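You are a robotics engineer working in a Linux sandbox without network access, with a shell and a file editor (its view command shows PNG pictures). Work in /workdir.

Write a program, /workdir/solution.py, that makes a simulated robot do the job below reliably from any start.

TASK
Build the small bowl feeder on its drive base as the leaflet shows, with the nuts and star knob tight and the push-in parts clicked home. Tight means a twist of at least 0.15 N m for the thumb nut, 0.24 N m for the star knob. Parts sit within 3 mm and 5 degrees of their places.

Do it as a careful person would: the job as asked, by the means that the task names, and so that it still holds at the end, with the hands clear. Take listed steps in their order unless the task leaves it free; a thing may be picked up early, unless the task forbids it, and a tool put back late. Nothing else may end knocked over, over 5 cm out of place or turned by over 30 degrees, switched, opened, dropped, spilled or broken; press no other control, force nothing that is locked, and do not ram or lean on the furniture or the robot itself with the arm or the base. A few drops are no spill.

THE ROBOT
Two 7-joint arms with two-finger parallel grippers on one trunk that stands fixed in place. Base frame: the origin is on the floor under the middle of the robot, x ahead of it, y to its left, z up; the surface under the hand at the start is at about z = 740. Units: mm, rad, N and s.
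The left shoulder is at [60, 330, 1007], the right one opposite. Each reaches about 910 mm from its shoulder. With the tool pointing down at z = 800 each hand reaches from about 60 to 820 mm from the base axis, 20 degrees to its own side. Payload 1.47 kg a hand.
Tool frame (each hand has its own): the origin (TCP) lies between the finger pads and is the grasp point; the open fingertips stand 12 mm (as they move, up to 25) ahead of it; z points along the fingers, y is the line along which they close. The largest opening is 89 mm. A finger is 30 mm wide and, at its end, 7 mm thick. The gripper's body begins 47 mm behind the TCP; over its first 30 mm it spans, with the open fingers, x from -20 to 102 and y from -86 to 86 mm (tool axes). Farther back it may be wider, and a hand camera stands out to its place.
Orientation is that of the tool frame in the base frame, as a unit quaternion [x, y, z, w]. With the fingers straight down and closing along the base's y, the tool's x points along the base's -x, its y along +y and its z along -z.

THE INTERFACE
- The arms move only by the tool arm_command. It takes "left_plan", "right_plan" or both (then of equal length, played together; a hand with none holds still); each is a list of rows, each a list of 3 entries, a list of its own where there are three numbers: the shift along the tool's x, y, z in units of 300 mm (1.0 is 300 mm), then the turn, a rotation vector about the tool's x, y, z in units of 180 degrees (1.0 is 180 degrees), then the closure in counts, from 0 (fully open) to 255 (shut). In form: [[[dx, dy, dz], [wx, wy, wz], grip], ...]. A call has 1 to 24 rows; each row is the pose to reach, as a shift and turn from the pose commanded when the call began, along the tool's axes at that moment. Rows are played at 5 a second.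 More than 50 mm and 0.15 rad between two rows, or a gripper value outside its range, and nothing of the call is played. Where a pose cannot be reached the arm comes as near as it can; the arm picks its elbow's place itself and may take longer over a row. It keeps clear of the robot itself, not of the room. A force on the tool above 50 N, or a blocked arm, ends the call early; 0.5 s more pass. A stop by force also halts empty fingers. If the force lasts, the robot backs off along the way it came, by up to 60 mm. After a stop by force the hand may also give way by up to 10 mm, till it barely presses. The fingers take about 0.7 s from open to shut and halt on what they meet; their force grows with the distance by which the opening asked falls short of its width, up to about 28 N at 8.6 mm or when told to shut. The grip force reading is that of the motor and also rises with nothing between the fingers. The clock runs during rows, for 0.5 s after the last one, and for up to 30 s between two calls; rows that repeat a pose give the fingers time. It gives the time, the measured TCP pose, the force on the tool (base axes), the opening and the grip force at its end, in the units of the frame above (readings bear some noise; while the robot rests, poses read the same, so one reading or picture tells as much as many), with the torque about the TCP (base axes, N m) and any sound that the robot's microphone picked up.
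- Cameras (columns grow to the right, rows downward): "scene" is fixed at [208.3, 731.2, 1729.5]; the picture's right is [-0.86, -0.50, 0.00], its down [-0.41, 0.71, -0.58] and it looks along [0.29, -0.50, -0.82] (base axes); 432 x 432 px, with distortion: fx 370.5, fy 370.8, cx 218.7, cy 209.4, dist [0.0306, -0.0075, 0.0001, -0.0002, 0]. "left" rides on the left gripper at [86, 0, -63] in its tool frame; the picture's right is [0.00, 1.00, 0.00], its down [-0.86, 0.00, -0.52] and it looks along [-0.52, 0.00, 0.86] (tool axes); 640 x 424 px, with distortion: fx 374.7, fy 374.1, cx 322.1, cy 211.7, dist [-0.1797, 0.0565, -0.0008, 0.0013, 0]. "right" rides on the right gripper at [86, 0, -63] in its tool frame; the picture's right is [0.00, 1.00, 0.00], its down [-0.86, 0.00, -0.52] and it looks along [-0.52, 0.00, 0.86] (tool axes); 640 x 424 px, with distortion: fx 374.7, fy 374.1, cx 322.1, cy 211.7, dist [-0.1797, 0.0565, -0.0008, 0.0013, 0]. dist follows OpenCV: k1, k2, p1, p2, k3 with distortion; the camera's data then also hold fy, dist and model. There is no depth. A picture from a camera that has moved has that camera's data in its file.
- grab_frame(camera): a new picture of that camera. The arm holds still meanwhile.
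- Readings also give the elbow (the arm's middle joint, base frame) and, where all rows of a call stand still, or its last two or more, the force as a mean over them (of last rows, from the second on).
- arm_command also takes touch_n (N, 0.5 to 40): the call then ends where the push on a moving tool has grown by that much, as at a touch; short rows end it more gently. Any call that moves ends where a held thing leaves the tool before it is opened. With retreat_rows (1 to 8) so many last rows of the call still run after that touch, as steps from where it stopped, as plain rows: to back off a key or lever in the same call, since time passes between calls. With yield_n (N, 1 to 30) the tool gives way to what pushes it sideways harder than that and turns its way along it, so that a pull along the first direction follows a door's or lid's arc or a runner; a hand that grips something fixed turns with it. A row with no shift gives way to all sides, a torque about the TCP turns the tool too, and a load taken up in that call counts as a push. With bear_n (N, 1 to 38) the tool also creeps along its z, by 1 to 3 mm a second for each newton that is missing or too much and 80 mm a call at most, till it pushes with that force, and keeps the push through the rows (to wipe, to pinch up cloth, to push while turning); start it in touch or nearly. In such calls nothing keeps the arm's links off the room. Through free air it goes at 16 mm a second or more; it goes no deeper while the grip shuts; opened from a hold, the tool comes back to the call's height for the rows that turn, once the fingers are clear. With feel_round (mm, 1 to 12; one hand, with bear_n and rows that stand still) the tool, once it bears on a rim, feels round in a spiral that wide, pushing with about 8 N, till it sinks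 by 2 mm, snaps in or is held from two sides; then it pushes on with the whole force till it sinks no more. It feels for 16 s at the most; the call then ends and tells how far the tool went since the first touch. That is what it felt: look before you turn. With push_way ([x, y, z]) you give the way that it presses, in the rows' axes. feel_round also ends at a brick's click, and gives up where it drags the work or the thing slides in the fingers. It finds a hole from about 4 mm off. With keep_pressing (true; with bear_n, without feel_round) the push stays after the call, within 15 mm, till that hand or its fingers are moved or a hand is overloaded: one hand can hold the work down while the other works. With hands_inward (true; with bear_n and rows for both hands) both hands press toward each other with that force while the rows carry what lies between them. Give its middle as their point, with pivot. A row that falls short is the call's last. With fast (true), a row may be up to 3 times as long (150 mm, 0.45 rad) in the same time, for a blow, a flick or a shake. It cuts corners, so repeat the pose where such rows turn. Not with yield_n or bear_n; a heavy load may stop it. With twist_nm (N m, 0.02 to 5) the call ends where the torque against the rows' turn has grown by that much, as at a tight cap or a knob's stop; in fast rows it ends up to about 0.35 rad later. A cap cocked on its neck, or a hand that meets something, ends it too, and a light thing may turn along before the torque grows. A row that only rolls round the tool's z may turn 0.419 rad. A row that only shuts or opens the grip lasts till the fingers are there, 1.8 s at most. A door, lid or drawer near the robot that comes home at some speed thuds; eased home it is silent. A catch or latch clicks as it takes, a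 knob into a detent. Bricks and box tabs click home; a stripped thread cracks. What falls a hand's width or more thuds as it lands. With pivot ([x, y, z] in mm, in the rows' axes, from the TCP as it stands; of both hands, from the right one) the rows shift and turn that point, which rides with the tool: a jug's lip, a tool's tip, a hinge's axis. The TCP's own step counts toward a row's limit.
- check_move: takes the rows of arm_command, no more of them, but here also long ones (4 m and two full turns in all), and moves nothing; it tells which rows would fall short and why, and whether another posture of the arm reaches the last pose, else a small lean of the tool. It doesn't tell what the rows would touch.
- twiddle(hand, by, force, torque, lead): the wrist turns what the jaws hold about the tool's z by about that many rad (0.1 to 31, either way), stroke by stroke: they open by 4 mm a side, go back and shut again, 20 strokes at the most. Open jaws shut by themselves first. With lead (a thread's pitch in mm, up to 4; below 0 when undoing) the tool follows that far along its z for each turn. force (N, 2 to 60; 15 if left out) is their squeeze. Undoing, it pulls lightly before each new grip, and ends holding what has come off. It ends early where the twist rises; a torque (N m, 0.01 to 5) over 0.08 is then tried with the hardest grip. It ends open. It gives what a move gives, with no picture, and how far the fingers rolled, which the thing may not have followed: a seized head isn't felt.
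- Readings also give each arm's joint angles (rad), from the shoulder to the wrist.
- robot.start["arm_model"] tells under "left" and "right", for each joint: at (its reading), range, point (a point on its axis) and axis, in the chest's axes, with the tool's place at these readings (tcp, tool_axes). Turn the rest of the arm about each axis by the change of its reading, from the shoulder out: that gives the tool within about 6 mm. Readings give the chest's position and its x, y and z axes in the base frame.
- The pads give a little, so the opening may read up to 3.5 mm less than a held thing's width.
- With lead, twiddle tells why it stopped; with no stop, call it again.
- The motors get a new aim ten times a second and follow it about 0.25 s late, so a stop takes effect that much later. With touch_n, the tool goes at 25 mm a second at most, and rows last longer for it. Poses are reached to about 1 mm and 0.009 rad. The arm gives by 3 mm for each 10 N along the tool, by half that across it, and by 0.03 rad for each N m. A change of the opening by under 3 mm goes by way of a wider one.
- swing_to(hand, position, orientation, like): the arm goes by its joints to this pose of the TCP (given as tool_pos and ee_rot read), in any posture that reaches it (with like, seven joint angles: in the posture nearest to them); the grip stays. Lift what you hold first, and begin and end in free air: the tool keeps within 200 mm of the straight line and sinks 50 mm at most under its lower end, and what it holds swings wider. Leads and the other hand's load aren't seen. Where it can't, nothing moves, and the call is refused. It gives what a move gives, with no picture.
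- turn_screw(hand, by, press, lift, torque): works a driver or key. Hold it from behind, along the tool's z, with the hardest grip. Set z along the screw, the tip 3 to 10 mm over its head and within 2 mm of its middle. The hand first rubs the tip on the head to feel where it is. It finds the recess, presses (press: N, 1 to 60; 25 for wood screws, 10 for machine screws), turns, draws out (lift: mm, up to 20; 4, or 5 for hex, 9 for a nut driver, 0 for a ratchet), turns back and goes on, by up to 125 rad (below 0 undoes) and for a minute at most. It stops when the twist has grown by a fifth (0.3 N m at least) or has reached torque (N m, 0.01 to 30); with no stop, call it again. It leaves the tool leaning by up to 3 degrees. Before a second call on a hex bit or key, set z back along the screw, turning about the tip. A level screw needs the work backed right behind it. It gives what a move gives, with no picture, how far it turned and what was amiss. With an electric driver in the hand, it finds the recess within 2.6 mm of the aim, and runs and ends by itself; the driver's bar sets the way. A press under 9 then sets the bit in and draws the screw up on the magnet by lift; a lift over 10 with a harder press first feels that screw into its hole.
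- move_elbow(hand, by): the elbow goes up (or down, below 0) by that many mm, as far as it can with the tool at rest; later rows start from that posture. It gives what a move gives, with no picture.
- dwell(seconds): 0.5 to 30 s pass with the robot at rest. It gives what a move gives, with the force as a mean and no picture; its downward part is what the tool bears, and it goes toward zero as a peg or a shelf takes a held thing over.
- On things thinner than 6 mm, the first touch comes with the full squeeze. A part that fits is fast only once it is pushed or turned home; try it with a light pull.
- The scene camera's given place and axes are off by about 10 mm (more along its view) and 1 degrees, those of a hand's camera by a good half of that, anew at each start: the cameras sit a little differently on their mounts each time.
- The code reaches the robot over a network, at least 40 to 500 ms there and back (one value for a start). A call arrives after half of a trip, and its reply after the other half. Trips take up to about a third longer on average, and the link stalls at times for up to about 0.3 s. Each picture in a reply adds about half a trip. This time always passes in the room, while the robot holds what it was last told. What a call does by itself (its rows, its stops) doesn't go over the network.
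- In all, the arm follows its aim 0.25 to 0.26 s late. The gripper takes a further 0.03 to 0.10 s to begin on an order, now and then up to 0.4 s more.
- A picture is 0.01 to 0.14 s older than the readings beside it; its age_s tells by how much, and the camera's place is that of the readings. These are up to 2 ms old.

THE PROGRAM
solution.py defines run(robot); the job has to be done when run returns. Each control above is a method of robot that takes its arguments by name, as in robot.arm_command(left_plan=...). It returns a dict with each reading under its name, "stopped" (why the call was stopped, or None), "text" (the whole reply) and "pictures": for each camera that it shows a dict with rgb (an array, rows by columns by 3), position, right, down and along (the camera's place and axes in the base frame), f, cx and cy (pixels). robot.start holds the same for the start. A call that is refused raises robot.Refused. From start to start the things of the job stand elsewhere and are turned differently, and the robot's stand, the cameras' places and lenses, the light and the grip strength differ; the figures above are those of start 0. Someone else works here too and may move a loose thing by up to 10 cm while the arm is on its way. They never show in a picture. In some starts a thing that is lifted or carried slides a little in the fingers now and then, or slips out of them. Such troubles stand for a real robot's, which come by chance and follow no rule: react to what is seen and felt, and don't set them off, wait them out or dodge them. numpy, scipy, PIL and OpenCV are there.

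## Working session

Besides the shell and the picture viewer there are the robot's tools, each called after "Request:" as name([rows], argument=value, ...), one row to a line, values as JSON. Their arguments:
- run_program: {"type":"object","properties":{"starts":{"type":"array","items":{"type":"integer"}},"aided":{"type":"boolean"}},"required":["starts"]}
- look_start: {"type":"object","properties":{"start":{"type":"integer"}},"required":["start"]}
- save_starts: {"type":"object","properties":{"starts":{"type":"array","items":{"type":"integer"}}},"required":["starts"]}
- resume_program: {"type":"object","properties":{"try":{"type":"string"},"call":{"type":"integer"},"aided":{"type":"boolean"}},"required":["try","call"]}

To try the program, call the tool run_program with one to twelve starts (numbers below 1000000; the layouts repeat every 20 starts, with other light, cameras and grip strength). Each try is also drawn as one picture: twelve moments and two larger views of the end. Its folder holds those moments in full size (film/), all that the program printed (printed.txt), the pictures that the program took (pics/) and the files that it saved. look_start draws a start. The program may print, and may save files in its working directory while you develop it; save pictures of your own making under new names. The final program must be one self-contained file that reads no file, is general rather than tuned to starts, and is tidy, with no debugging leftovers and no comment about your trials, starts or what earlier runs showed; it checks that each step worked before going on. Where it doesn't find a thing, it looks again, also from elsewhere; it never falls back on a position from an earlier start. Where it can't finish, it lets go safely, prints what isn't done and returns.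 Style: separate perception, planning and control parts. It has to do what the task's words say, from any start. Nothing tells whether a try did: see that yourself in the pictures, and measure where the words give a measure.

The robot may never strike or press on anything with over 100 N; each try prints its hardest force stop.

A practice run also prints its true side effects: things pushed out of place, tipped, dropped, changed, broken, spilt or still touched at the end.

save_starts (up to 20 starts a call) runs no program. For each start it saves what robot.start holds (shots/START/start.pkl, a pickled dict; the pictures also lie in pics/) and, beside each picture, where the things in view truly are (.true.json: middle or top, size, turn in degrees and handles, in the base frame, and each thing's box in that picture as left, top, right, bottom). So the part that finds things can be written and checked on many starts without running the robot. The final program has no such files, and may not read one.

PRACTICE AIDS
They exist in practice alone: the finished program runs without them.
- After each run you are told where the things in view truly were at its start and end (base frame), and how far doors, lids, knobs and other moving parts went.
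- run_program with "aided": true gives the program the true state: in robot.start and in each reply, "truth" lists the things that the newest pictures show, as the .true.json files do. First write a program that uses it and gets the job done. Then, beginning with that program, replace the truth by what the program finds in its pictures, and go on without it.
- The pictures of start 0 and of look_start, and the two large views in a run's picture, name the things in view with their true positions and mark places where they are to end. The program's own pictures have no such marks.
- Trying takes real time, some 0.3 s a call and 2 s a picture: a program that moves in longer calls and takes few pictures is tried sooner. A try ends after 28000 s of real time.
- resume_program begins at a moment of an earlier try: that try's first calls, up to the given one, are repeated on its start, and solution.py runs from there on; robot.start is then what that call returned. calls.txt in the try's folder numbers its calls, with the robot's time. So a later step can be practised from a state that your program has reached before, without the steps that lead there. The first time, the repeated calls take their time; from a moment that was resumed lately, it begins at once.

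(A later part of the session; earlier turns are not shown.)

```bash
cd /workdir; ls; wc -l src/*; diff -rq src dev/src_run025; ls /tmp/*.py
```

```text
dev
pics
runs
shots
solution.py
src
start0
v
    92 src/00_head.py
   104 src/10_solids.py
   145 src/20_kit.py
    75 src/22_leaflet.py
    25 src/25_gripper.py
   162 src/30_views.py
   202 src/35_edges.py
   251 src/40_search.py
   101 src/50_kinematics.py
   175 src/55_clearance.py
   215 src/60_grasps.py
   220 src/70_hand.py
   176 src/80_bench.py
   313 src/85_builder.py
  2256 total
Files src/35_edges.py and dev/src_run025/35_edges.py differ
Files src/40_search.py and dev/src_run025/40_search.py differ
Files src/55_clearance.py and dev/src_run025/55_clearance.py differ
Files src/70_hand.py and dev/src_run025/70_hand.py differ
Files src/80_bench.py and dev/src_run025/80_bench.py differ
Files src/85_builder.py and dev/src_run025/85_builder.py differ
/tmp/a.py
/tmp/b.py
/tmp/c.py
/tmp/d.py
/tmp/e.py
/tmp/f.py
/tmp/prof.py
/tmp/s.py
/tmp/state.py
/tmp/sub.py
/tmp/t1.py
/tmp/t2.py
/tmp/t3.py
/tmp/t4.py
```

```bash
cd /workdir; cat src/40_search.py
```

```text
def best_views(views, thing, count=4):
    """The pictures that show most of a thing, and from nearest."""
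    points = place(thing.pose, thing.shape.corners[::max(1, len(thing.shape.corners) // 24)])

    def merit(view):
        shown = view.inside(view.project(points), 4) & ~hidden(points, view.eye, view.fingers)
        return shown.mean() / np.linalg.norm(view.eye - thing.middle)
    return [view for view in sorted(views, key=merit, reverse=True)[:count] if merit(view) > 0]


def firmness(colour):
    """How surely a face shows its colour; bare metal mirrors what is round it."""
    return 0.3 if colour in ("metal", "grey") else 0.7


@cache
class Dots:
    """Dots spread over a shape's faces, with the sides from which each can be seen."""
    SIDES = Rotation.from_euler("yz", np.c_[np.arccos(np.linspace(-0.99, 0.99, 120)), 2.4 * np.arange(120)]).apply(UP)

    def __init__(self, shape):
        chance, whole = np.random.default_rng(0), Thing(shape, np.eye(4))
        corners, normals, colours = map(np.array, zip(*(
            ([ring.mean(0), ring[k - 1], ring[k]], normal, colour) for solid in shape.solids
            for ring, normal, colour in solid.faces() if colour in COLOURS for k in range(len(ring)))))
        areas = np.linalg.norm(np.cross(corners[:, 1] - corners[:, 0], corners[:, 2] - corners[:, 0]), axis=1)
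        shares = areas / [np.sqrt(areas[colours == colour].sum()) for colour in colours]
        picks = chance.choice(len(areas), 260 + int(1.5 * shape.extent), p=shares / shares.sum())
        points = np.einsum("nk,nkj->nj", chance.dirichlet([1, 1, 1], len(picks)), corners[picks])
        seen = np.array([~hidden(points, shape.centre + 2000 * side, whole) & (normals[picks] @ side > -0.2)
                         for side in self.SIDES])
        keep = seen.mean(0) > 0.03
        for hole in (hole for solid in shape.solids for hole in solid.holes if solid.closed):
            keep &= (abs(points[:, 2] - hole[0, 2]) > 0.01) | (np.linalg.norm(points - hole.mean(0), axis=1) > np.ptp(hole, axis=0)[:2].min() / 2)
        self.points, self.normals, self.seen = np.float32(points[keep]), np.float32(normals[picks[keep]]), seen[:, keep]
        self.inks = np.array([INKS.index(colour) for colour in colours[picks[keep]]])
        self.firmness = np.float32([firmness(colour) for colour in colours[picks[keep]]])
        self.keyed, self.centre = self.points[self.inks == INKS.index(shape.key)], shape.centre

    def agreement(self, poses, sketches):
        """For each pose, the evidence that its visible dots gather, and how much of them is seen."""
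        gathered, shown = np.zeros((2, len(poses)))
        for sketch in sketches:
            frames = np.float32(sketch.into @ poses)
            turns, shifts = frames[:, :3, :3], frames[:, :3, 3]
            away = np.einsum("ni,nij->nj", shifts, turns) + self.centre
            sight = np.float32(-unit(away))
            cells, visible = sketch.cells(self.points @ turns.transpose(0, 2, 1) + shifts[:, None])
            weights = (sight @ self.normals.T).clip(0) * (self.seen[(sight @ self.SIDES.T).argmax(1)] & visible)
            sharpness = min(1.0, 350 / np.linalg.norm(away, axis=1).mean()) ** 2 * 4 / len(self.points)
            gathered += sharpness * (weights * sketch.evidence(cells, self.inks, self.firmness)).sum(1)
            shown += sharpness * weights.sum(1)
        return gathered, shown


def with_colours(thing, sketches):
    """A fitted thing with a score that covers its colours as well as its edges."""
    gathered, shown = Dots(thing.shape).agreement(thing.pose[None], sketches)
    return replace(thing, score=0.65 * thing.score + 0.35 * gathered[0] / (shown[0] + 0.25))


def refine_held(load, view, table, others, sagging):
    """Fits a part in the fingers. It may have slid down, spun or swung there, but that takes clear signs unless it sags."""
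    gripped, pivot = replace(load, pose=view.tool @ load.pose), upright(*view.tool[:3, 3], yaw_of(view.tool))
    sketch = Sketch(view, table, others)

    def apart(a, b):
        return np.linalg.norm(place(a.pose, load.shape.corners) - place(b.pose, load.shape.corners), axis=1).max()

    def best_fit(starts, leeway):
        return max((with_colours(refine(start, [view], others, np.array(leeway), pivot, doubts), [sketch]) for start in starts
                    for doubts in ((12, 8, 5, 3, 2, 1.5, 1, 1), (4, 3, 2, 1.5, 1, 1))), key=lambda fit: fit.score)
    slid = max((with_colours(fit, [sketch]) for fit in refine_height(gripped, [view], others, (0, -4, -8, -13, -18))
                if fit.pose[2, 3] < gripped.pose[2, 3] + 3), default=replace(gripped, score=0.0),
               key=lambda fit: fit.score - 0.003 * apart(fit, gripped))
    spins = (-0.16, -0.08, 0.08, 0.16) if load.shape.fold and PINCHES[load.shape][0].axis == "round" else ()
    turned = best_fit([gripped, slid] + [replace(slid, pose=slid.pose @ upright(yaw=spin)) for spin in spins],
                      [3, 0.5, 3, 0.05, 0.12, 0.06] if sagging else [0.05, 0.05, 1, 0.01, 0.12, 0.06 if spins else 0.01])
    covered = share_hidden(gripped, view.eye, others) > 0.3
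    if sagging or turned.score > slid.score + 0.08 and apart(turned, slid) > 3.5 and not covered:
        seen = max(turned, slid, key=lambda fit: fit.score)
    else:
        seen = slid if apart(slid, gripped) > 2 else replace(slid, pose=gripped.pose)
    if seen.score < 0.25:
        swings = [pivot @ pose((0, 0, -6), (0, angle, 0)) @ inverse(pivot) @ gripped.pose for angle in np.linspace(-1.2, 1.2, 9)]
        swung = best_fit([replace(load, pose=swing) for swing in swings], [5, 0.3, 5, 0.01, 0.2, 0.01])
        seen = swung if swung.score > max(seen.score, 0) + 0.15 else seen if seen.score > 0.22 else replace(seen, pose=gripped.pose)
    return replace(seen, pose=inverse(view.tool) @ seen.pose)


def fit_colours(shape, spot, sketches, rests):
    """The best few poses round a spot by their colours: on the table with one of some sides down, or else any way round."""
    dots, chance = Dots(shape), np.random.default_rng(0)
    may_shift, may_turn = ([1, 1, 1], [1, 1, 1]) if rests is None else ([1, 1, 0], [0, 0, shape.fold > 0 or len(rests) > 1])

    def posed(turns, middles):
        return poses_of(turns.as_matrix(), middles - turns.apply(shape.centre))

    def merit(turns, middles):
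        poses = posed(turns, middles)
        sunk = TABLE_Z - poses[:, 2, 3] - (poses[:, 2, :3] @ dots.points.T).min(1)
        return dots.agreement(poses, sketches)[0] - 0.05 * (sunk - 1).clip(0)

    if rests is None:
        count, turns = 3000, Rotation.from_quat(chance.normal(size=(3000, 4)))
    else:
        count = 500 if len(rests) == 1 else 2000
        turns = Rotation.from_rotvec(chance.uniform(-PI, PI, (count, 3)) * may_turn) * turned_down(rests[np.arange(count) % len(rests)])
    middles = spot + chance.normal(0, 3, (count, 3)) - turns.apply(chance.choice(dots.keyed, count) - shape.centre)
    if rests is not None:
        middles[:, 2] = TABLE_Z - (turns.as_matrix()[:, 2] @ (shape.corners - shape.centre).T).min(1)
    merits = merit(turns, middles)
    for boldness, kept in zip(np.geomspace(1, 0.12, 12), np.geomspace(count / 30, count / 120 + 4, 12).astype(int)):
        parents = np.repeat(np.argsort(-merits)[:kept], 16)
        steps = boldness * chance.normal(size=(2, len(parents), 3)) * (np.arange(len(parents)) % 16 > 0)[:, None]
        turns = Rotation.from_rotvec(0.25 * steps[0] * may_turn) * turns[parents]
        middles = middles[parents] + (2 + 0.08 * shape.extent) * steps[1] * may_shift
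        merits = merit(turns, middles)
        best = merits.reshape(kept, 16).argmax(1) + 16 * np.arange(kept)
        turns, middles, merits = turns[best], middles[best], merits[best]
    found = []
    for k in np.argsort(-merits):
        thing = Thing(shape, posed(turns, middles)[k])
        if merits[k] > 0.7 * merits.max() > 0 and all(thing.deviation(other.pose)[1] > 0.45 for other in found):
            found.append(thing)
    return found[:4]


def grid(area, cell):
    return np.dstack(np.meshgrid(*(np.arange(low, high, cell) for low, high in area.T), [0.0])[:3])


def patches(shape, sketches, area, levels):
    """Places where the pictures agree that a shape's key colour lies, the likeliest first."""
    cell, size = 3.0, min(np.ptp(Dots(shape).keyed, axis=0)[:2].min(), 120.0)
    points, votes = grid(area, cell), []
    for level in levels:
        gathered, shown = np.zeros((2, *points.shape[:2]), np.float32)
        for sketch in sketches:
            cells, visible = sketch.cells(place(sketch.into, points + level * UP))
            gathered += visible * sketch.evidence(cells, INKS.index(shape.key), 0.2)
            shown += visible
        gathered, shown = (cv2.GaussianBlur(sums, (0, 0), max(2.4, size / 4) / cell) for sums in (gathered, shown))
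        votes.append(gathered / (shown + 1))
    best, span = np.max(votes, 0), 2 * int(0.7 * shape.radius / cell) + 3
    peaks = (best == cv2.dilate(best, np.ones((span, span)))) & (best > 0.01)
    return (points[peaks] + np.array(levels)[np.argmax(votes, 0)[peaks], None] * UP)[np.argsort(-best[peaks])]


def overlap(a, b):
    """Whether two things would take up the same room."""
    small, large = sorted((a, b), key=lambda thing: thing.shape.extent)
    points = place(inverse(large.pose) @ small.pose, 0.7 * small.shape.skin[::3] + 0.3 * small.shape.centre)
    return np.any([(points @ solid.normals.T < solid.offsets).all(1) for solid in large.shape.solids], 0).mean() > 0.15


class Search:
    """Finds things in a set of pictures; the others that are known hide them and explain colours away."""
    SURE = 0.55

    def __init__(self, views, table, others):
        self.views, self.table, self.others = views, table, list(others)
        self.known = [thing for thing in others if not thing.lost]
        self.sketches = {view: Sketch(view, table, self.known) for view in views}

    @cached_property
    def surfaces(self):
        return KDTree(np.vstack([place(thing.pose, thing.shape.skin) for thing in self.others] + [np.zeros((1, 3))]))

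    def afloat(self, thing):
        """Whether a thing would hang in the air, clear of the table and of where the others were last known."""
        return thing.elevation > 6 and self.surfaces.query(place(thing.pose, thing.shape.skin), distance_upper_bound=8)[0].min() > 8

    def identify(self, shape, spot, standing, hints=()):
        """The likeliest pose of a shape at a spot, known to stand on the table or not. Its score covers colours and edges."""
        views = best_views(self.views, Thing(shape, pose(spot - shape.centre)), 5)
        sketches, fits = [self.sketches[view] for view in views], []

        def polish(guesses, leeway, doubts=(2.5, 2, 1.5, 1, 1)):
            for guess in guesses:
                lying = leeway is ON_TABLE and not guess.standing
                edges = refine(guess, views, self.known, leeway, pose(guess.middle) if lying else None, doubts)
                thing = with_colours(edges, sketches)
                thing.score = thing.score * min(1.0, thing.seen / (4 * shape.extent)) - 0.15 * self.afloat(thing)
                fits.append((thing, edges.score, leeway is ON_TABLE))

        def ranked():
            usual = np.mean([fit[0].seen for fit in fits] or 1) + 1
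            merits = [thing.score + 0.04 * resting + 0.65 * (edges - 0.3) * (thing.seen / usual - 1) for thing, edges, resting in fits]
            return [fits[k][0] for k in np.argsort(merits)[::-1]] + [Thing(shape, pose(spot), 0.0)]
        polish(hints, FREE)
        for rests in [-UP[None]] if standing else [-UP[None], shape.rests, None]:
            guesses, leeway = fit_colours(shape, spot, sketches, rests), FREE if rests is None else ON_TABLE
            polish(guesses, leeway)
            if 0.1 < ranked()[0].score < 0.65:
                polish(guesses, leeway, (10, 6, 4, 2, 1.5, 1, 1))
        if not standing:
            polish(ranked()[0].reversals(), FREE, (5, 3, 2, 1.5, 1, 1))
            polish([laid for thing in ranked()[:4] if thing.elevation < 10 for laid in thing.laid()], ON_TABLE, (5, 3, 2, 1.5, 1, 1))
        elif shape.fold == 1:
            polish(ranked()[0].reversals()[2:], ON_TABLE, (5, 3, 2, 1.5, 1, 1))
        return ranked()[0]

    def candidates(self, shape, count, area, standing):
        heights = Dots(shape).keyed[:, 2]
        levels = [min(40.0, (heights.mean() + heights.max()) / 2)] if standing else np.arange(6, 215, 8)
        found = []
        for spot in patches(shape, self.sketches.values(), area, TABLE_Z + np.array(levels))[:count + 4]:
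            sure = [thing for thing in found if thing.score > self.SURE]
            if len(sure) <= count and all(np.linalg.norm(thing.middle - spot) > shape.extent for thing in sure):
                found.append(self.identify(shape, spot, standing))
        return found

    def find(self, wanted, area, standing=True, enough=0.33):
        """Up to the wanted number of each shape within an area. Where two claim a place, the better fit wins."""
        found, lacking = [], dict(wanted)
        candidates = [thing for shape, count in wanted.items() for thing in self.candidates(shape, count, area, standing)]
        for thing in sorted(candidates, key=lambda thing: -thing.score):
            if lacking[thing.shape] and thing.score > enough and not any(overlap(thing, other) for other in self.known + found):
                lacking[thing.shape] -= 1
                found.append(thing)
        for thing, sketch in itertools.product(found, self.sketches.values()):
            sketch.draw(thing)
        self.known += found
        return found


def find_bench(views):
    """The area of the table and the leaflet on it, from where any picture shows bare table."""
    cell, room = 4.0, np.array([[100.0, -800.0], [1060.0, 800.0]])
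    points = grid(room, cell) + TABLE_Z * UP
    votes, shown = np.zeros((2, *points.shape[:2]))
    for sketch in (Sketch(view, room, []) for view in views):
        cells, visible = sketch.cells(place(sketch.into, points))
        votes, shown = votes + visible * sketch.fits[0].take(cells) / 255, shown + visible
    bare = cv2.morphologyEx(np.uint8(votes > 0.25 * shown + 0.1), cv2.MORPH_OPEN, None)
    count, _, boxes, _ = cv2.connectedComponentsWithStats(bare)
    if count < 2:
        return None, None
    left, top, width, height, _ = boxes[1 + boxes[1:, 4].argmax()]
    table = room[0] + cell * np.array([[left, top], [left + width, top + height]])
    leaflet, around = Thing(LEAFLET, np.eye(4), 0.0), grid(cell * np.array([[-64, -64], [65, 65]]), cell)
    for yaw in np.radians(np.arange(-90, 90, 2)):
        x, y, _ = np.moveaxis(place(upright(yaw=-yaw), around), 2, 0)
        inside = (abs(x) < 97) & (abs(y) < 210)
        front, sides = (abs(x + 105) < 8) & (abs(y) < 210), (abs(x + 37) < 60) & (abs(abs(y) - 218) < 8)
        weights = np.float32(front / front.sum() / 2 + sides / sides.sum() / 2 - 2 * inside / inside.sum())
        _, score, _, (column, row) = cv2.minMaxLoc(cv2.filter2D(np.float32(bare), -1, weights, borderType=cv2.BORDER_CONSTANT))
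        if score > leaflet.score:
            leaflet = Thing(LEAFLET, upright(*points[row, column], yaw), score)
    return table, leaflet if leaflet.score > 0.5 else None
```

```bash
cd /workdir; cat src/80_bench.py
```

```text
# ======================================================================================
# The job
# ======================================================================================

class Bench:
    """What is known of the table and the things on it, and the looks that keep it true."""
    ROOM = np.array([[200.0, -800.0], [1060.0, 800.0]])
    # Parts are sought from the most telling to the least; those that look alike are sought together.
    GROUPS = [(FULL_RACK, BOWL, PLATE, COIL), (SPRING, SWITCH, RAIL, CONE), (RELAY, STAR, NUT, KNOB, SENSOR, FUSE)]

    def __init__(self, hands):
        self.hands, self.table, self.things, self.base = hands, self.ROOM, [], None
        self.finds = []         # lost parts as they have been found again

    def known(self, *apart):
        return [thing for thing in self.things if not thing.lost and thing not in apart]

    def route(self, hand, goal, opening):
        for things, headroom in ((self.things, 120), (self.things, 40), (self.known(), 120)):
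            way = plan_route(hand.arm, Obstacles(things), self.table, hand.tool, goal, (hand.opening, opening), None, headroom)
            if way is not None:
                return way
        return None

    def travel(self, hand, goal, opening=FULL_OPENING):
        """Takes an empty hand to a pose, once the other is out of the way."""
        for other in self.hands:
            if other is not hand:
                self.park(other)
        self.go(hand, goal, opening)

    def go(self, hand, goal, opening):
        way = self.route(hand, goal, opening)
        if way is None:
            raise Trouble(f"the {hand.side} hand has no clear way")
        if distance(hand.tool, way[0]) > 15 and opening > hand.opening + 5:
            hand.follow(way[:1])
        hand.aim_fingers(opening)
        if abs(hand.read("joint angles")[2]) > 0.45:
            hand.follow(way[:1], way[1:])
            hand.swing(way[-1])
            hand.follow([goal])
        else:
            hand.follow(way[:1], way[1:], [goal])

    def park(self, hand):
        if distance(hand.tool, hand.arm.waiting) > 20:
            try:
                self.go(hand, hand.arm.waiting, hand.opening)
            except Trouble:
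                hand.play(straight(hand.tool, shifted(hand.tool, (TABLE_Z + 300 - hand.tool[2, 3]) * UP), 5), touch_n=10)
                hand.swing(hand.arm.waiting)

    def overview(self):
        """Pictures of the whole table from above everything on it."""
        views = []
        for hand in self.hands:
            for y, facing in ((386, 1), (66, 1), (254, -1), (574, -1)):
                self.travel(hand, pointing_down([510, y * hand.arm.side, 1080], facing * hand.arm.side * PI / 2))
                views.append(hand.look())
        return views

    def looks_at(self, target, span, rolls=(2.1, 0.0, -2.1), hands=None, subject=None):
        """Pictures of a point from several sides, each by the first hand that can; of a subject, only where it shows."""
        views, obstacles = [], Obstacles(self.things)
        hands = hands or sorted(self.hands, key=lambda hand: np.linalg.norm(hand.arm.shoulder - target))

        def shows(tool):
            return subject is None or share_hidden(subject, (tool @ MOUNT)[:3, 3], self.known(subject)) < 0.6
        for roll in rolls:
            choices = ((hand, tool) for hand in hands for turned in (0, 0.45, -0.45)
                       for tool in viewpoints(hand.arm, obstacles, target, span, roll * hand.arm.side + turned)
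                       if shows(tool) and self.route(hand, tool, FULL_OPENING) is not None)
            for hand, tool in itertools.islice(choices, 1):
                self.travel(hand, tool)
                views.append(hand.look())
        return views

    def second_looks(self):
        """Pictures of the table's quarters from other sides than in the overview."""
        corners = self.table.mean(0) + np.ptp(self.table, axis=0) * np.array([[-1, 1], [1, 1], [1, -1], [-1, -1]]) / [5, 4]
        return [view for corner in corners for view in self.looks_at(np.r_[corner, TABLE_Z], 400, (2.5, -0.5))]

    def find_base(self):
        """Finds the table and the drive base, and learns from the base how the cameras sit. Gives the pictures."""
        views = []
        for looks in (self.overview, self.second_looks):
            views += looks()
            table, leaflet = find_bench(views)
            self.table, self.things = self.ROOM if table is None else table, [leaflet] if leaflet else []
            for self.base in Search(views, self.table, self.things).find({BASE: 1}, self.table, enough=0.2):
                calibrate([self.base], views, [], (16, 10, 6, 2))
                block_over = Thing(Shape("tall things", [block(*np.ptp(self.table, axis=0), 0, 185, "any")], "any"),
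                                   upright(*self.table.mean(0), TABLE_Z))
                self.things += [block_over]
                for hand in self.hands[::-1]:
                    views += self.looks_at(place(self.base.pose, (-10, -45, 0)), 350, hands=[hand])
                calibrate([self.base], views, [], (16, 10, 6, 4, 2, 1.5, 1))
                self.table, leaflet = find_bench(views)
                self.things = [self.base, leaflet] if leaflet else [self.base]
                return views
        raise Trouble("the drive base is nowhere to be seen")

    def survey(self):
        """Finds all that is on the table. A part that is not seen stays on the list as lost."""
        views, lacking = self.find_base(), {FULL_RACK: 1, **LOOSE}
        for looks in (list, self.second_looks):
            if any(lacking.values()):
                views += looks()
                search = Search(views, self.table, self.things)
                for group in self.GROUPS:
                    for thing in search.find({shape: lacking[shape] for shape in group if lacking[shape]}, self.table):
                        self.things.append(thing)
                        lacking[thing.shape] -= 1
        calibrate([thing for thing in self.things if thing.shape.plain], views,
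                  [thing for thing in self.things if not thing.shape.plain], (2, 1, 1))
        for rack in [thing for thing in self.things if thing.shape is FULL_RACK]:
            rack.shape = RACK
            self.things += [Thing(shape, rack.pose @ at) for shape, at in IN_RACK]
        missing = [shape for shape, _ in IN_RACK] * lacking.pop(FULL_RACK) + [shape for shape in lacking for _ in range(lacking[shape])]
        self.things += [Thing(shape, upright(*self.table.mean(0), TABLE_Z), lost=True) for shape in missing]

    def relocate(self, part):
        """Looks for a lost part: round where it was last known, from more sides, and then all over the table.

        What has been taken for it twice in vain may be something else, and counts only if nothing better turns up."""
        last = np.r_[part.middle[:2].clip(self.table[0] + 60, self.table[1] - 60), TABLE_Z + 30]
        last[2] += (Obstacles(self.known()).height(last, 22) - TABLE_Z) / 2
        anywhere = self.table - [[part.shape.extent, 0], [0, 0]]
        near = np.array([last[:2] - 250, last[:2] + 250]).clip(*anywhere)
        doubted = [a for a, b in itertools.combinations(self.finds, 2)
                   if a.shape is b.shape is part.shape and np.linalg.norm(a.middle - b.middle) < 6]
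        others, trusted = [thing for thing in self.things if thing is not part], self.known()
        views, part.fitted = [], False
        for looks, area in ((partial(self.looks_at, last, 340), near),
                            (partial(self.looks_at, last, 400, (-1.1, 1.1), self.hands[::-1]), anywhere),
                            (self.overview, anywhere), (self.second_looks, anywhere),
                            (partial(self.round_feeder, 260, (2.5, 1.5, 0.5, -0.5, -1.5, -2.5)), anywhere)):
            views += looks()
            self.check_parts(trusted, views, last)
            for found in Search(views, self.table, others + doubted).find({part.shape: 1}, area, standing=False, enough=0.25):
                if not (found.standing and found.score > Search.SURE):
                    views += self.looks_at(found.middle, 200 + part.shape.radius, subject=found)
                    found = Search(best_views(views, found, 5), self.table, others).identify(part.shape, found.middle, False, [found])
                if found.score > 0.36:
                    self.finds.append(found)
                    part.pose, part.score, part.lost = found.pose, found.score, False
                    return self.check_parts([thing for thing in trusted if thing.lost], views, last)
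        found = refine(part, best_views(views, part, 5), self.known(), ON_TABLE if part.standing else FREE)
        part.pose, part.score, part.lost = found.pose, found.score, found.score < 0.33 or found.seen < 300

    def round_feeder(self, span, rolls):
        return self.looks_at(place(self.base.pose, (-10, -60, 80)), span, rolls)

    def check_parts(self, things, views, spot):
        """Marks parts round a spot as lost if they should show in the pictures and do not, and else as not lost."""
        for thing in things:
            if thing.shape in PINCHES and np.hypot(*(thing.middle - spot)[:2]) < 220:
                seen = refine(thing, best_views(views, thing, 3), self.known(thing), np.array([1, 1, 1, 0, 0, 0.02]), doubts=(2, 1))
                thing.lost = seen.seen > 250 and seen.score < 0.17

    def confirm(self, part, hand):
        """Looks at a part that the hand is about to grip, and corrects its pose. Gives the correction."""
        views, others = [hand.look()], self.known(part)
        if part.standing:
            seen = refine(part, views, others, doubts=(8, 4, 2, 1.5, 1, 1))
        else:
            seen = refine(part, views, others, np.array([2, 2, 0, 0, 0, 0]), pose(part.middle))
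        if seen.score < 0.3:
            part.lost = True
            raise Trouble(f"the {part.shape.name} is not where it was")
        if other_way := reversed_fit(seen, views, others):
            part.pose = other_way.pose
            raise Trouble(f"the {part.shape.name} lies the other way round")
        correction, part.pose = seen.pose @ inverse(part.pose), seen.pose
        return correction
```

```bash
cd /workdir; cat src/85_builder.py
```

```text
class Builder:
    """Works through the leaflet. Each round looks at where the step's part is and does what comes next for it."""
    ROUNDS = 14             # for any one step
    AWKWARD = 7.0           # the cost above which a part is rather set down on the way

    def __init__(self, robot):
        self.link = Link(robot)
        self.hands = {hand.arm: hand for hand in (Hand(self.link, side) for side in ("left", "right"))}
        self.bench, self.steps = Bench(list(self.hands.values())), leaflet_steps()
        self.parts, self.fast = {}, set()       # each step's part; the steps whose part has clicked or is tight
        self.failures, self.missing = [], set()
        # The parts that were last set down on the way, pressed on, and found to offer no grip.
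        self.staged = self.pressed = self.beyond_grip = None

    def undone(self):
        return [step for step in self.steps if step not in self.parts or not self.parts[step].fitted or self.parts[step].lost]

    def build(self):
        for hand in self.hands.values():
            hand.swing(hand.arm.waiting)
        self.bench.survey()
        rounds = Counter()
        while self.undone() or self.found_wanting():
            step = self.undone()[0]
            rounds[step] += 1
            if rounds[step] > self.ROUNDS:
                raise Stuck(f"the {step.shape.name} could not be fitted")
            try:
                self.find_lost(self.part_for(step))
                if step is self.undone()[0]:
                    self.advance(step, self.parts[step])
            except Trouble as trouble:
                print(f"{step.shape.name}: {trouble}; trying again")

    def found_wanting(self):
        """Looks the finished feeder over, and tells whether a part has come out of its place."""
        views = self.bench.round_feeder(330, (2.1, 0.0, -2.1))
        self.bench.check_parts(self.bench.known(), views, self.bench.base.middle)
        return bool(self.undone())

    def find_lost(self, needed):
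        """Looks for all lost parts, since the hands have to keep clear of them; only the one needed has to turn up."""
        for part in sorted(self.bench.things, key=lambda thing: thing is not needed):
            if part.lost and (part is needed or part not in self.missing):
                self.bench.relocate(part)
                if part.lost:
                    self.missing.add(part)
            if needed.lost:
                raise Stuck(f"the {needed.shape.name} is nowhere to be seen")

    def part_for(self, step):
        if step not in self.parts:
            spare = [thing for thing in self.bench.things if thing.shape is step.shape and thing not in self.parts.values()]
            self.parts[step] = min(spare, key=lambda thing: (thing.lost, distance(thing.pose, self.seat(step))))
            self.failures, self.link.latched = [], False
        return self.parts[step]

    def seat(self, step):
        """Where a step's part belongs, given where the parts under it really are."""
        seat = self.bench.base.pose @ step.seat
        if not step.rests_on:
            return seat
        tops = [under.shape.corners[under.shape.corners[:, 2] > 0.5 * under.shape.height] for under in step.rests_on]
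        ideal = np.vstack([place(self.bench.base.pose @ under.seat, top) for under, top in zip(step.rests_on, tops)])
        real = np.vstack([place(self.parts[under].pose, top) for under, top in zip(step.rests_on, tops)])
        turn = Rotation.align_vectors(real - real.mean(0), ideal - ideal.mean(0))[0]
        position = real.mean(0) + turn.apply(seat[:3, 3] - ideal.mean(0))
        return upright(*position[:2], seat[2, 3], yaw_of(seat) + np.clip(turn.as_rotvec()[2], -0.015, 0.015))

    def progress(self, step, part):
        """Whether a part has entered its seat, whether it sits square in it, and whether it is home."""
        seat = self.seat(step)
        *aside, height = part.pose[:3, 3] - seat[:3, 3]
        angle = np.arccos(part.pose[2, 2].clip(-1, 1)) if step.pitch else part.deviation(seat)[1]
        entered = np.hypot(*aside) < 3.5 and -3 < height < step.entry - 1.5 and angle < 0.2
        square = entered and np.hypot(*aside) < 2.2 and angle < 0.07
        return entered, square, square and abs(height) < 2

    def advance(self, step, part):
        entered, square, home = self.progress(step, part)
        if not entered:
            self.fast.discard(step)
        elif step.clicks and self.link.latched:
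            self.fast.add(step)
        if home and (step in self.fast or not (step.clicks or step.pitch)):
            part.fitted, part.pose = True, self.aligned(step, part.pose)
            print(f"{step.shape.name}: fitted")
        elif entered and step.pitch:
            self.tighten(step, part)
        elif square and step.clicks and part.score > 0.37 and self.pressed is not part:
            self.press_home(step, part)
        else:
            self.fetch(step, part)

    def aligned(self, step, actual):
        """Of the poses that look like the actual one, that nearest to the step's seat."""
        turn = yaw_of(self.seat(step)) - yaw_of(actual)
        return actual @ upright(yaw=turn - (wrap(turn, 2 * PI / step.shape.fold) if step.shape.fold else 0))

    def planner(self, part):
        return Planner(list(self.hands), self.bench.table, self.bench.known(part), self.failures)

    def carry_route(self, part, plan, start, rise):
        load = self.hands[plan.arm].load or Thing(part.shape, inverse(plan.grasp.pose))
        return plan_route(plan.arm, Obstacles(self.bench.known(part)), self.bench.table, start, shifted(plan.goal, rise * UP),
                          (plan.grasp.pinch.width,) * 2, load)

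    def workable(self, part, plans, rise, dearest=np.inf):
        """The first of the plans for which there are ways to the part and from there to its goal."""
        for plan in itertools.islice(itertools.takewhile(lambda plan: plan.cost < dearest, plans), 25):
            hand, hover = self.hands[plan.arm], backed_off(plan.pick, plan.grasp.standoff)
            if (self.carry_route(part, plan, plan.pick, rise) is not None
                    and (hand.load or self.bench.route(hand, hover, plan.grasp.opening) is not None)):
                return plan
        return None

    def at_seat(self, step, part):
        return distance(part.pose, self.seat(step)) < step.entry and part.pose[2, 2] > 0.9

    def choose(self, step, part):
        """A plan for a part, if there is one, and whether it ends in the seat or on open table."""
        planner, seat = self.planner(part), self.seat(step)
        if self.at_seat(step, part) or part.shape.height > 150 or part.standing and self.staged is part:
            dearest = np.inf
        else:
            dearest = self.AWKWARD * part.standing
        for plans, to_seat, limit in ((planner.to_seat, True, dearest), (planner.to_table, False, np.inf), (planner.to_seat, True, np.inf)):
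            plan = limit and self.workable(part, plans(part, seat), step.rise if to_seat else 14, limit)
            if plan:
                return plan, to_seat
        return None, False

    def fetch(self, step, part):
        """Takes a part to its seat or, if it cannot go there as it lies, stands it on open table."""
        plan, to_seat = self.choose(step, part)
        if plan:
            self.beyond_grip = None
            self.transfer(step, part, plan, to_seat)
        elif self.beyond_grip is not part:
            self.beyond_grip, part.lost = part, True
            raise Trouble("there is no way to grip it")
        else:
            self.make_room(step, part)

    def make_room(self, step, part):
        """Moves aside the nearest of the loose parts round one that the hands cannot get at."""
        loose = [thing for thing in self.bench.known(part) if thing.shape in PINCHES and not thing.fitted]
        for other in sorted(loose, key=lambda thing: distance(thing.pose, part.pose)):
            if distance(other.pose, part.pose) < Planner.ELBOW_ROOM:
                plan = self.workable(other, self.planner(other).to_table(other, self.seat(step), clear_of=part), 14)
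                if plan:
                    return self.transfer(step, other, plan, False)
        raise Stuck(f"the hands cannot get at the {part.shape.name}")

    def transfer(self, step, part, plan, to_seat):
        hand, sagging = self.hands[plan.arm], np.hypot(*(part.middle - plan.pick[:3, 3])[:2]) > 40
        at_seat = self.at_seat(step, part)
        self.pick_up(part, plan)
        self.fast.discard(step)
        self.pressed, self.link.latched = None, self.link.latched and at_seat
        try:
            if to_seat:
                self.try_seat(step, part, plan, sagging)
            if hand.load:
                self.set_down(step, part, None if to_seat else plan, replace(plan.grasp, pose=inverse(hand.load.pose)), hand)
        except Slipped:
            part.pose, part.lost, hand.load = hand.tool @ hand.load.pose, True, None
            raise
        except Trouble:
            if hand.load:
                part.pose = hand.abandon()
            part.lost = True
            raise

    def pick_up(self, part, plan):
        hand, grasp = self.hands[plan.arm], plan.grasp
        self.failures.append(plan.pick)
        self.bench.travel(hand, backed_off(plan.pick, grasp.standoff), grasp.opening)
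        goal = self.bench.confirm(part, hand) @ plan.pick
        if distance(goal, plan.pick) > 4:
            self.failures.pop()
            raise Trouble("it has been moved")
        try:
            hand.approach(goal)
            hand.grip(part.shape, grasp, goal)
        except Trouble:
            part.lost = len(self.failures) > 1
            raise
        self.failures.pop()

    def carry(self, part, plan, rise, sagging):
        """Carries the load to a little over its goal, and looks how it hangs in the fingers there."""
        hand = self.hands[plan.arm]
        way = self.carry_route(part, plan, hand.tool, rise)
        if way is None:
            raise Trouble("there is no way to carry it")
        hand.follow(way[:1], way[1:], [shifted(plan.goal, rise * UP)])
        view = hand.look()
        hand.load = refine_held(hand.load, view, self.bench.table, self.bench.known(part), sagging)
        return view

    def try_seat(self, step, part, plan, sagging):
        """Carries the load to its seat and fits it there; if that fails it stays in the hand."""
        hand = self.hands[plan.arm]
        turn = inverse(self.seat(step)) @ plan.goal @ inverse(plan.grasp.pose)
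        try:
            view = self.carry(part, plan, step.rise, sagging)
            if hand.load.deviation(inverse(plan.grasp.pose))[1] > 0.25 or not plan.grasp.fits(hand.opening):
                raise Trouble("it has shifted in the fingers")
            self.remeasure([view], part, [Thing(part.shape, hand.tool @ hand.load.pose)])
            hand.insert(self.seat(step) @ turn, step)
        except Slipped:
            raise
        except Trouble as trouble:
            print(f"{step.shape.name}: {trouble}; setting it down")
            self.failures.append(plan.goal)
            return
        part.pose = hand.tool @ hand.load.pose
        hand.let_go(plan.grasp)
        self.inspect(step, part, hand)

    def set_down(self, step, part, plan, grasp, hand):
        """Stands the load on the table, by a plan or wherever there is room."""
        if plan is None:
            part.pose = hand.tool @ inverse(grasp.pose)
            plan = self.workable(part, self.planner(part).to_table(replace(part), self.seat(step), (hand, grasp)), 14)
        if plan is None:
            raise Trouble("there is no way to the table")
        self.carry(part, plan, 14, False)
        hand.feel(shifted(plan.goal, -1 * UP), 2.5, 2.5)
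        released = hand.tool @ hand.load.pose
        part.pose, self.staged = released, part
        hand.let_go(grasp)
        part.pose = upright(*released[:2, 3], TABLE_Z, yaw_of(released))
        seen = refine(part, [hand.look()], self.bench.known(part), doubts=(12, 6, 3, 2, 1.5, 1, 1))
        part.pose, part.lost = seen.pose, released[2, 2] < 0.9 or seen.score < 0.42

    def remeasure(self, views, part, covers=()):
        """Corrects the poses of the fitted parts that others are still to rest on."""
        for under in {under for step in self.undone() for under in step.rests_on} - set(self.undone()):
            thing = self.parts[under]
            seen = refine_seated(thing, views, self.bench.known(thing, *[part] * len(covers)) + list(covers))
            if seen.score > 0.33 and seen.seen > 200 and distance(seen.pose, thing.pose) < 2.5:
                thing.pose = halfway(thing.pose, seen.pose)

    def inspect(self, step, part, hand):
        """Looks how a part sits that has been let go of in its seat; if it may have caught askew, from more sides."""
        views, seat, others = [hand.look()], self.seat(step), self.bench.known(part)
        spins = (0, 0.35, -0.35) if step.pitch and part.shape.fold else (0,)
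        seen = refine_placed(part, views, others, seat, spins)
        entered, _, home = np.all([self.progress(step, part), self.progress(step, seen)], 0)
        if step.clicks or seen.score < 0.3 or not (entered if step.pitch else home):
            views += self.bench.looks_at(part.middle, 170 + part.shape.extent, (1.2, -1.2), [hand], part)
            seen = refine_placed(part, views, others, seat, spins)
            askew, clicked = refine_askew(seen, views, others), step.clicks and self.link.latched
            seen = max(seen, askew, key=lambda fit: fit.score - 0.08 * (fit is askew) + 0.2 * (clicked and self.progress(step, fit)[2]))
        part.pose, part.score, part.lost = seen.pose, seen.score, seen.score < 0.27
        self.remeasure(views, part)

    def from_above(self, part, tools, grasp):
        """Brings the best hand over the best of some poses of the tool, as upright as its reach allows, and gives both."""
        planner = self.planner(part)
        choices = [(cost + 0.3 * abs(wrist) + distance(hand.tool, tool) / 300, hand, tool) for arm, hand in self.hands.items()
                   for tool, cost, wrist in planner.stances(arm.tipped(tools, 0.06), grasp, [arm], arm.HOVER_TIP)[arm]]
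        for _, hand, tool in sorted(choices, key=lambda choice: choice[0]):
            hover = hand.arm.hover(tool, grasp.standoff)
            if self.bench.route(hand, hover, grasp.opening) is not None:
                self.bench.travel(hand, hover, grasp.opening)
                return hand, tool
        raise Trouble("no hand gets at it")

    def tighten(self, step, part):
        """Screws down a part that sits on its stud."""
        seat, pinch = self.seat(step), PINCHES[part.shape][0]
        grasp = Grasp(part.shape, pinch, pointing_down(pinch.point + (fingertip(pinch.width) - pinch.depth + 1.5) * UP, 0), 0)
        at = upright(*seat[:2, 3], part.pose[2, 3], yaw_of(part.pose))
        hand, tool = self.from_above(part, at @ symmetries(part.shape) @ grasp.pose, grasp)
        hand.approach(tool)
        if hand.screw(shifted(tool, seat[:3, 3] - at[:3, 3]), step):
            self.fast.add(step)
        part.pose = upright(*seat[:3, 3], yaw_of(hand.tool @ inverse(grasp.pose)))
        hand.draw_back(grasp)
        self.inspect(step, part, hand)

    def press_home(self, step, part):
        """Presses on a part that has entered its seat but has not clicked."""
        seat, top = self.seat(step), (0, 0, part.shape.height)
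        grasp = Grasp(part.shape, Pinch(top, "round", 0, 0), pointing_down(top + fingertip(0) * UP, 0), 0)
        hand, tool = self.from_above(part, upright(*part.pose[:3, 3]) @ symmetries(KNOB) @ grasp.pose, grasp)
        hand.press(shifted(tool, (seat[2, 3] - part.pose[2, 3]) * UP))
        self.pressed = part
        hand.draw_back(grasp)
        hand.set_fingers(60)
        self.inspect(step, part, hand)

    def withdraw(self):
        """Takes both hands away, having let go of anything that they still hold."""
        for hand in self.hands.values():
            with suppress(Trouble):
                if hand.load:
                    hand.abandon()
                self.bench.park(hand)


def run(robot):
    builder = Builder(robot)
    try:
        builder.build()
    except (Trouble, Stuck) as trouble:
        print(f"Stopping: {trouble}.")
    builder.withdraw()
    undone = [step.shape.name for step in builder.undone()]
    print("Not fitted: " + ", ".join(undone) + "." if undone else "The feeder is built.")
```

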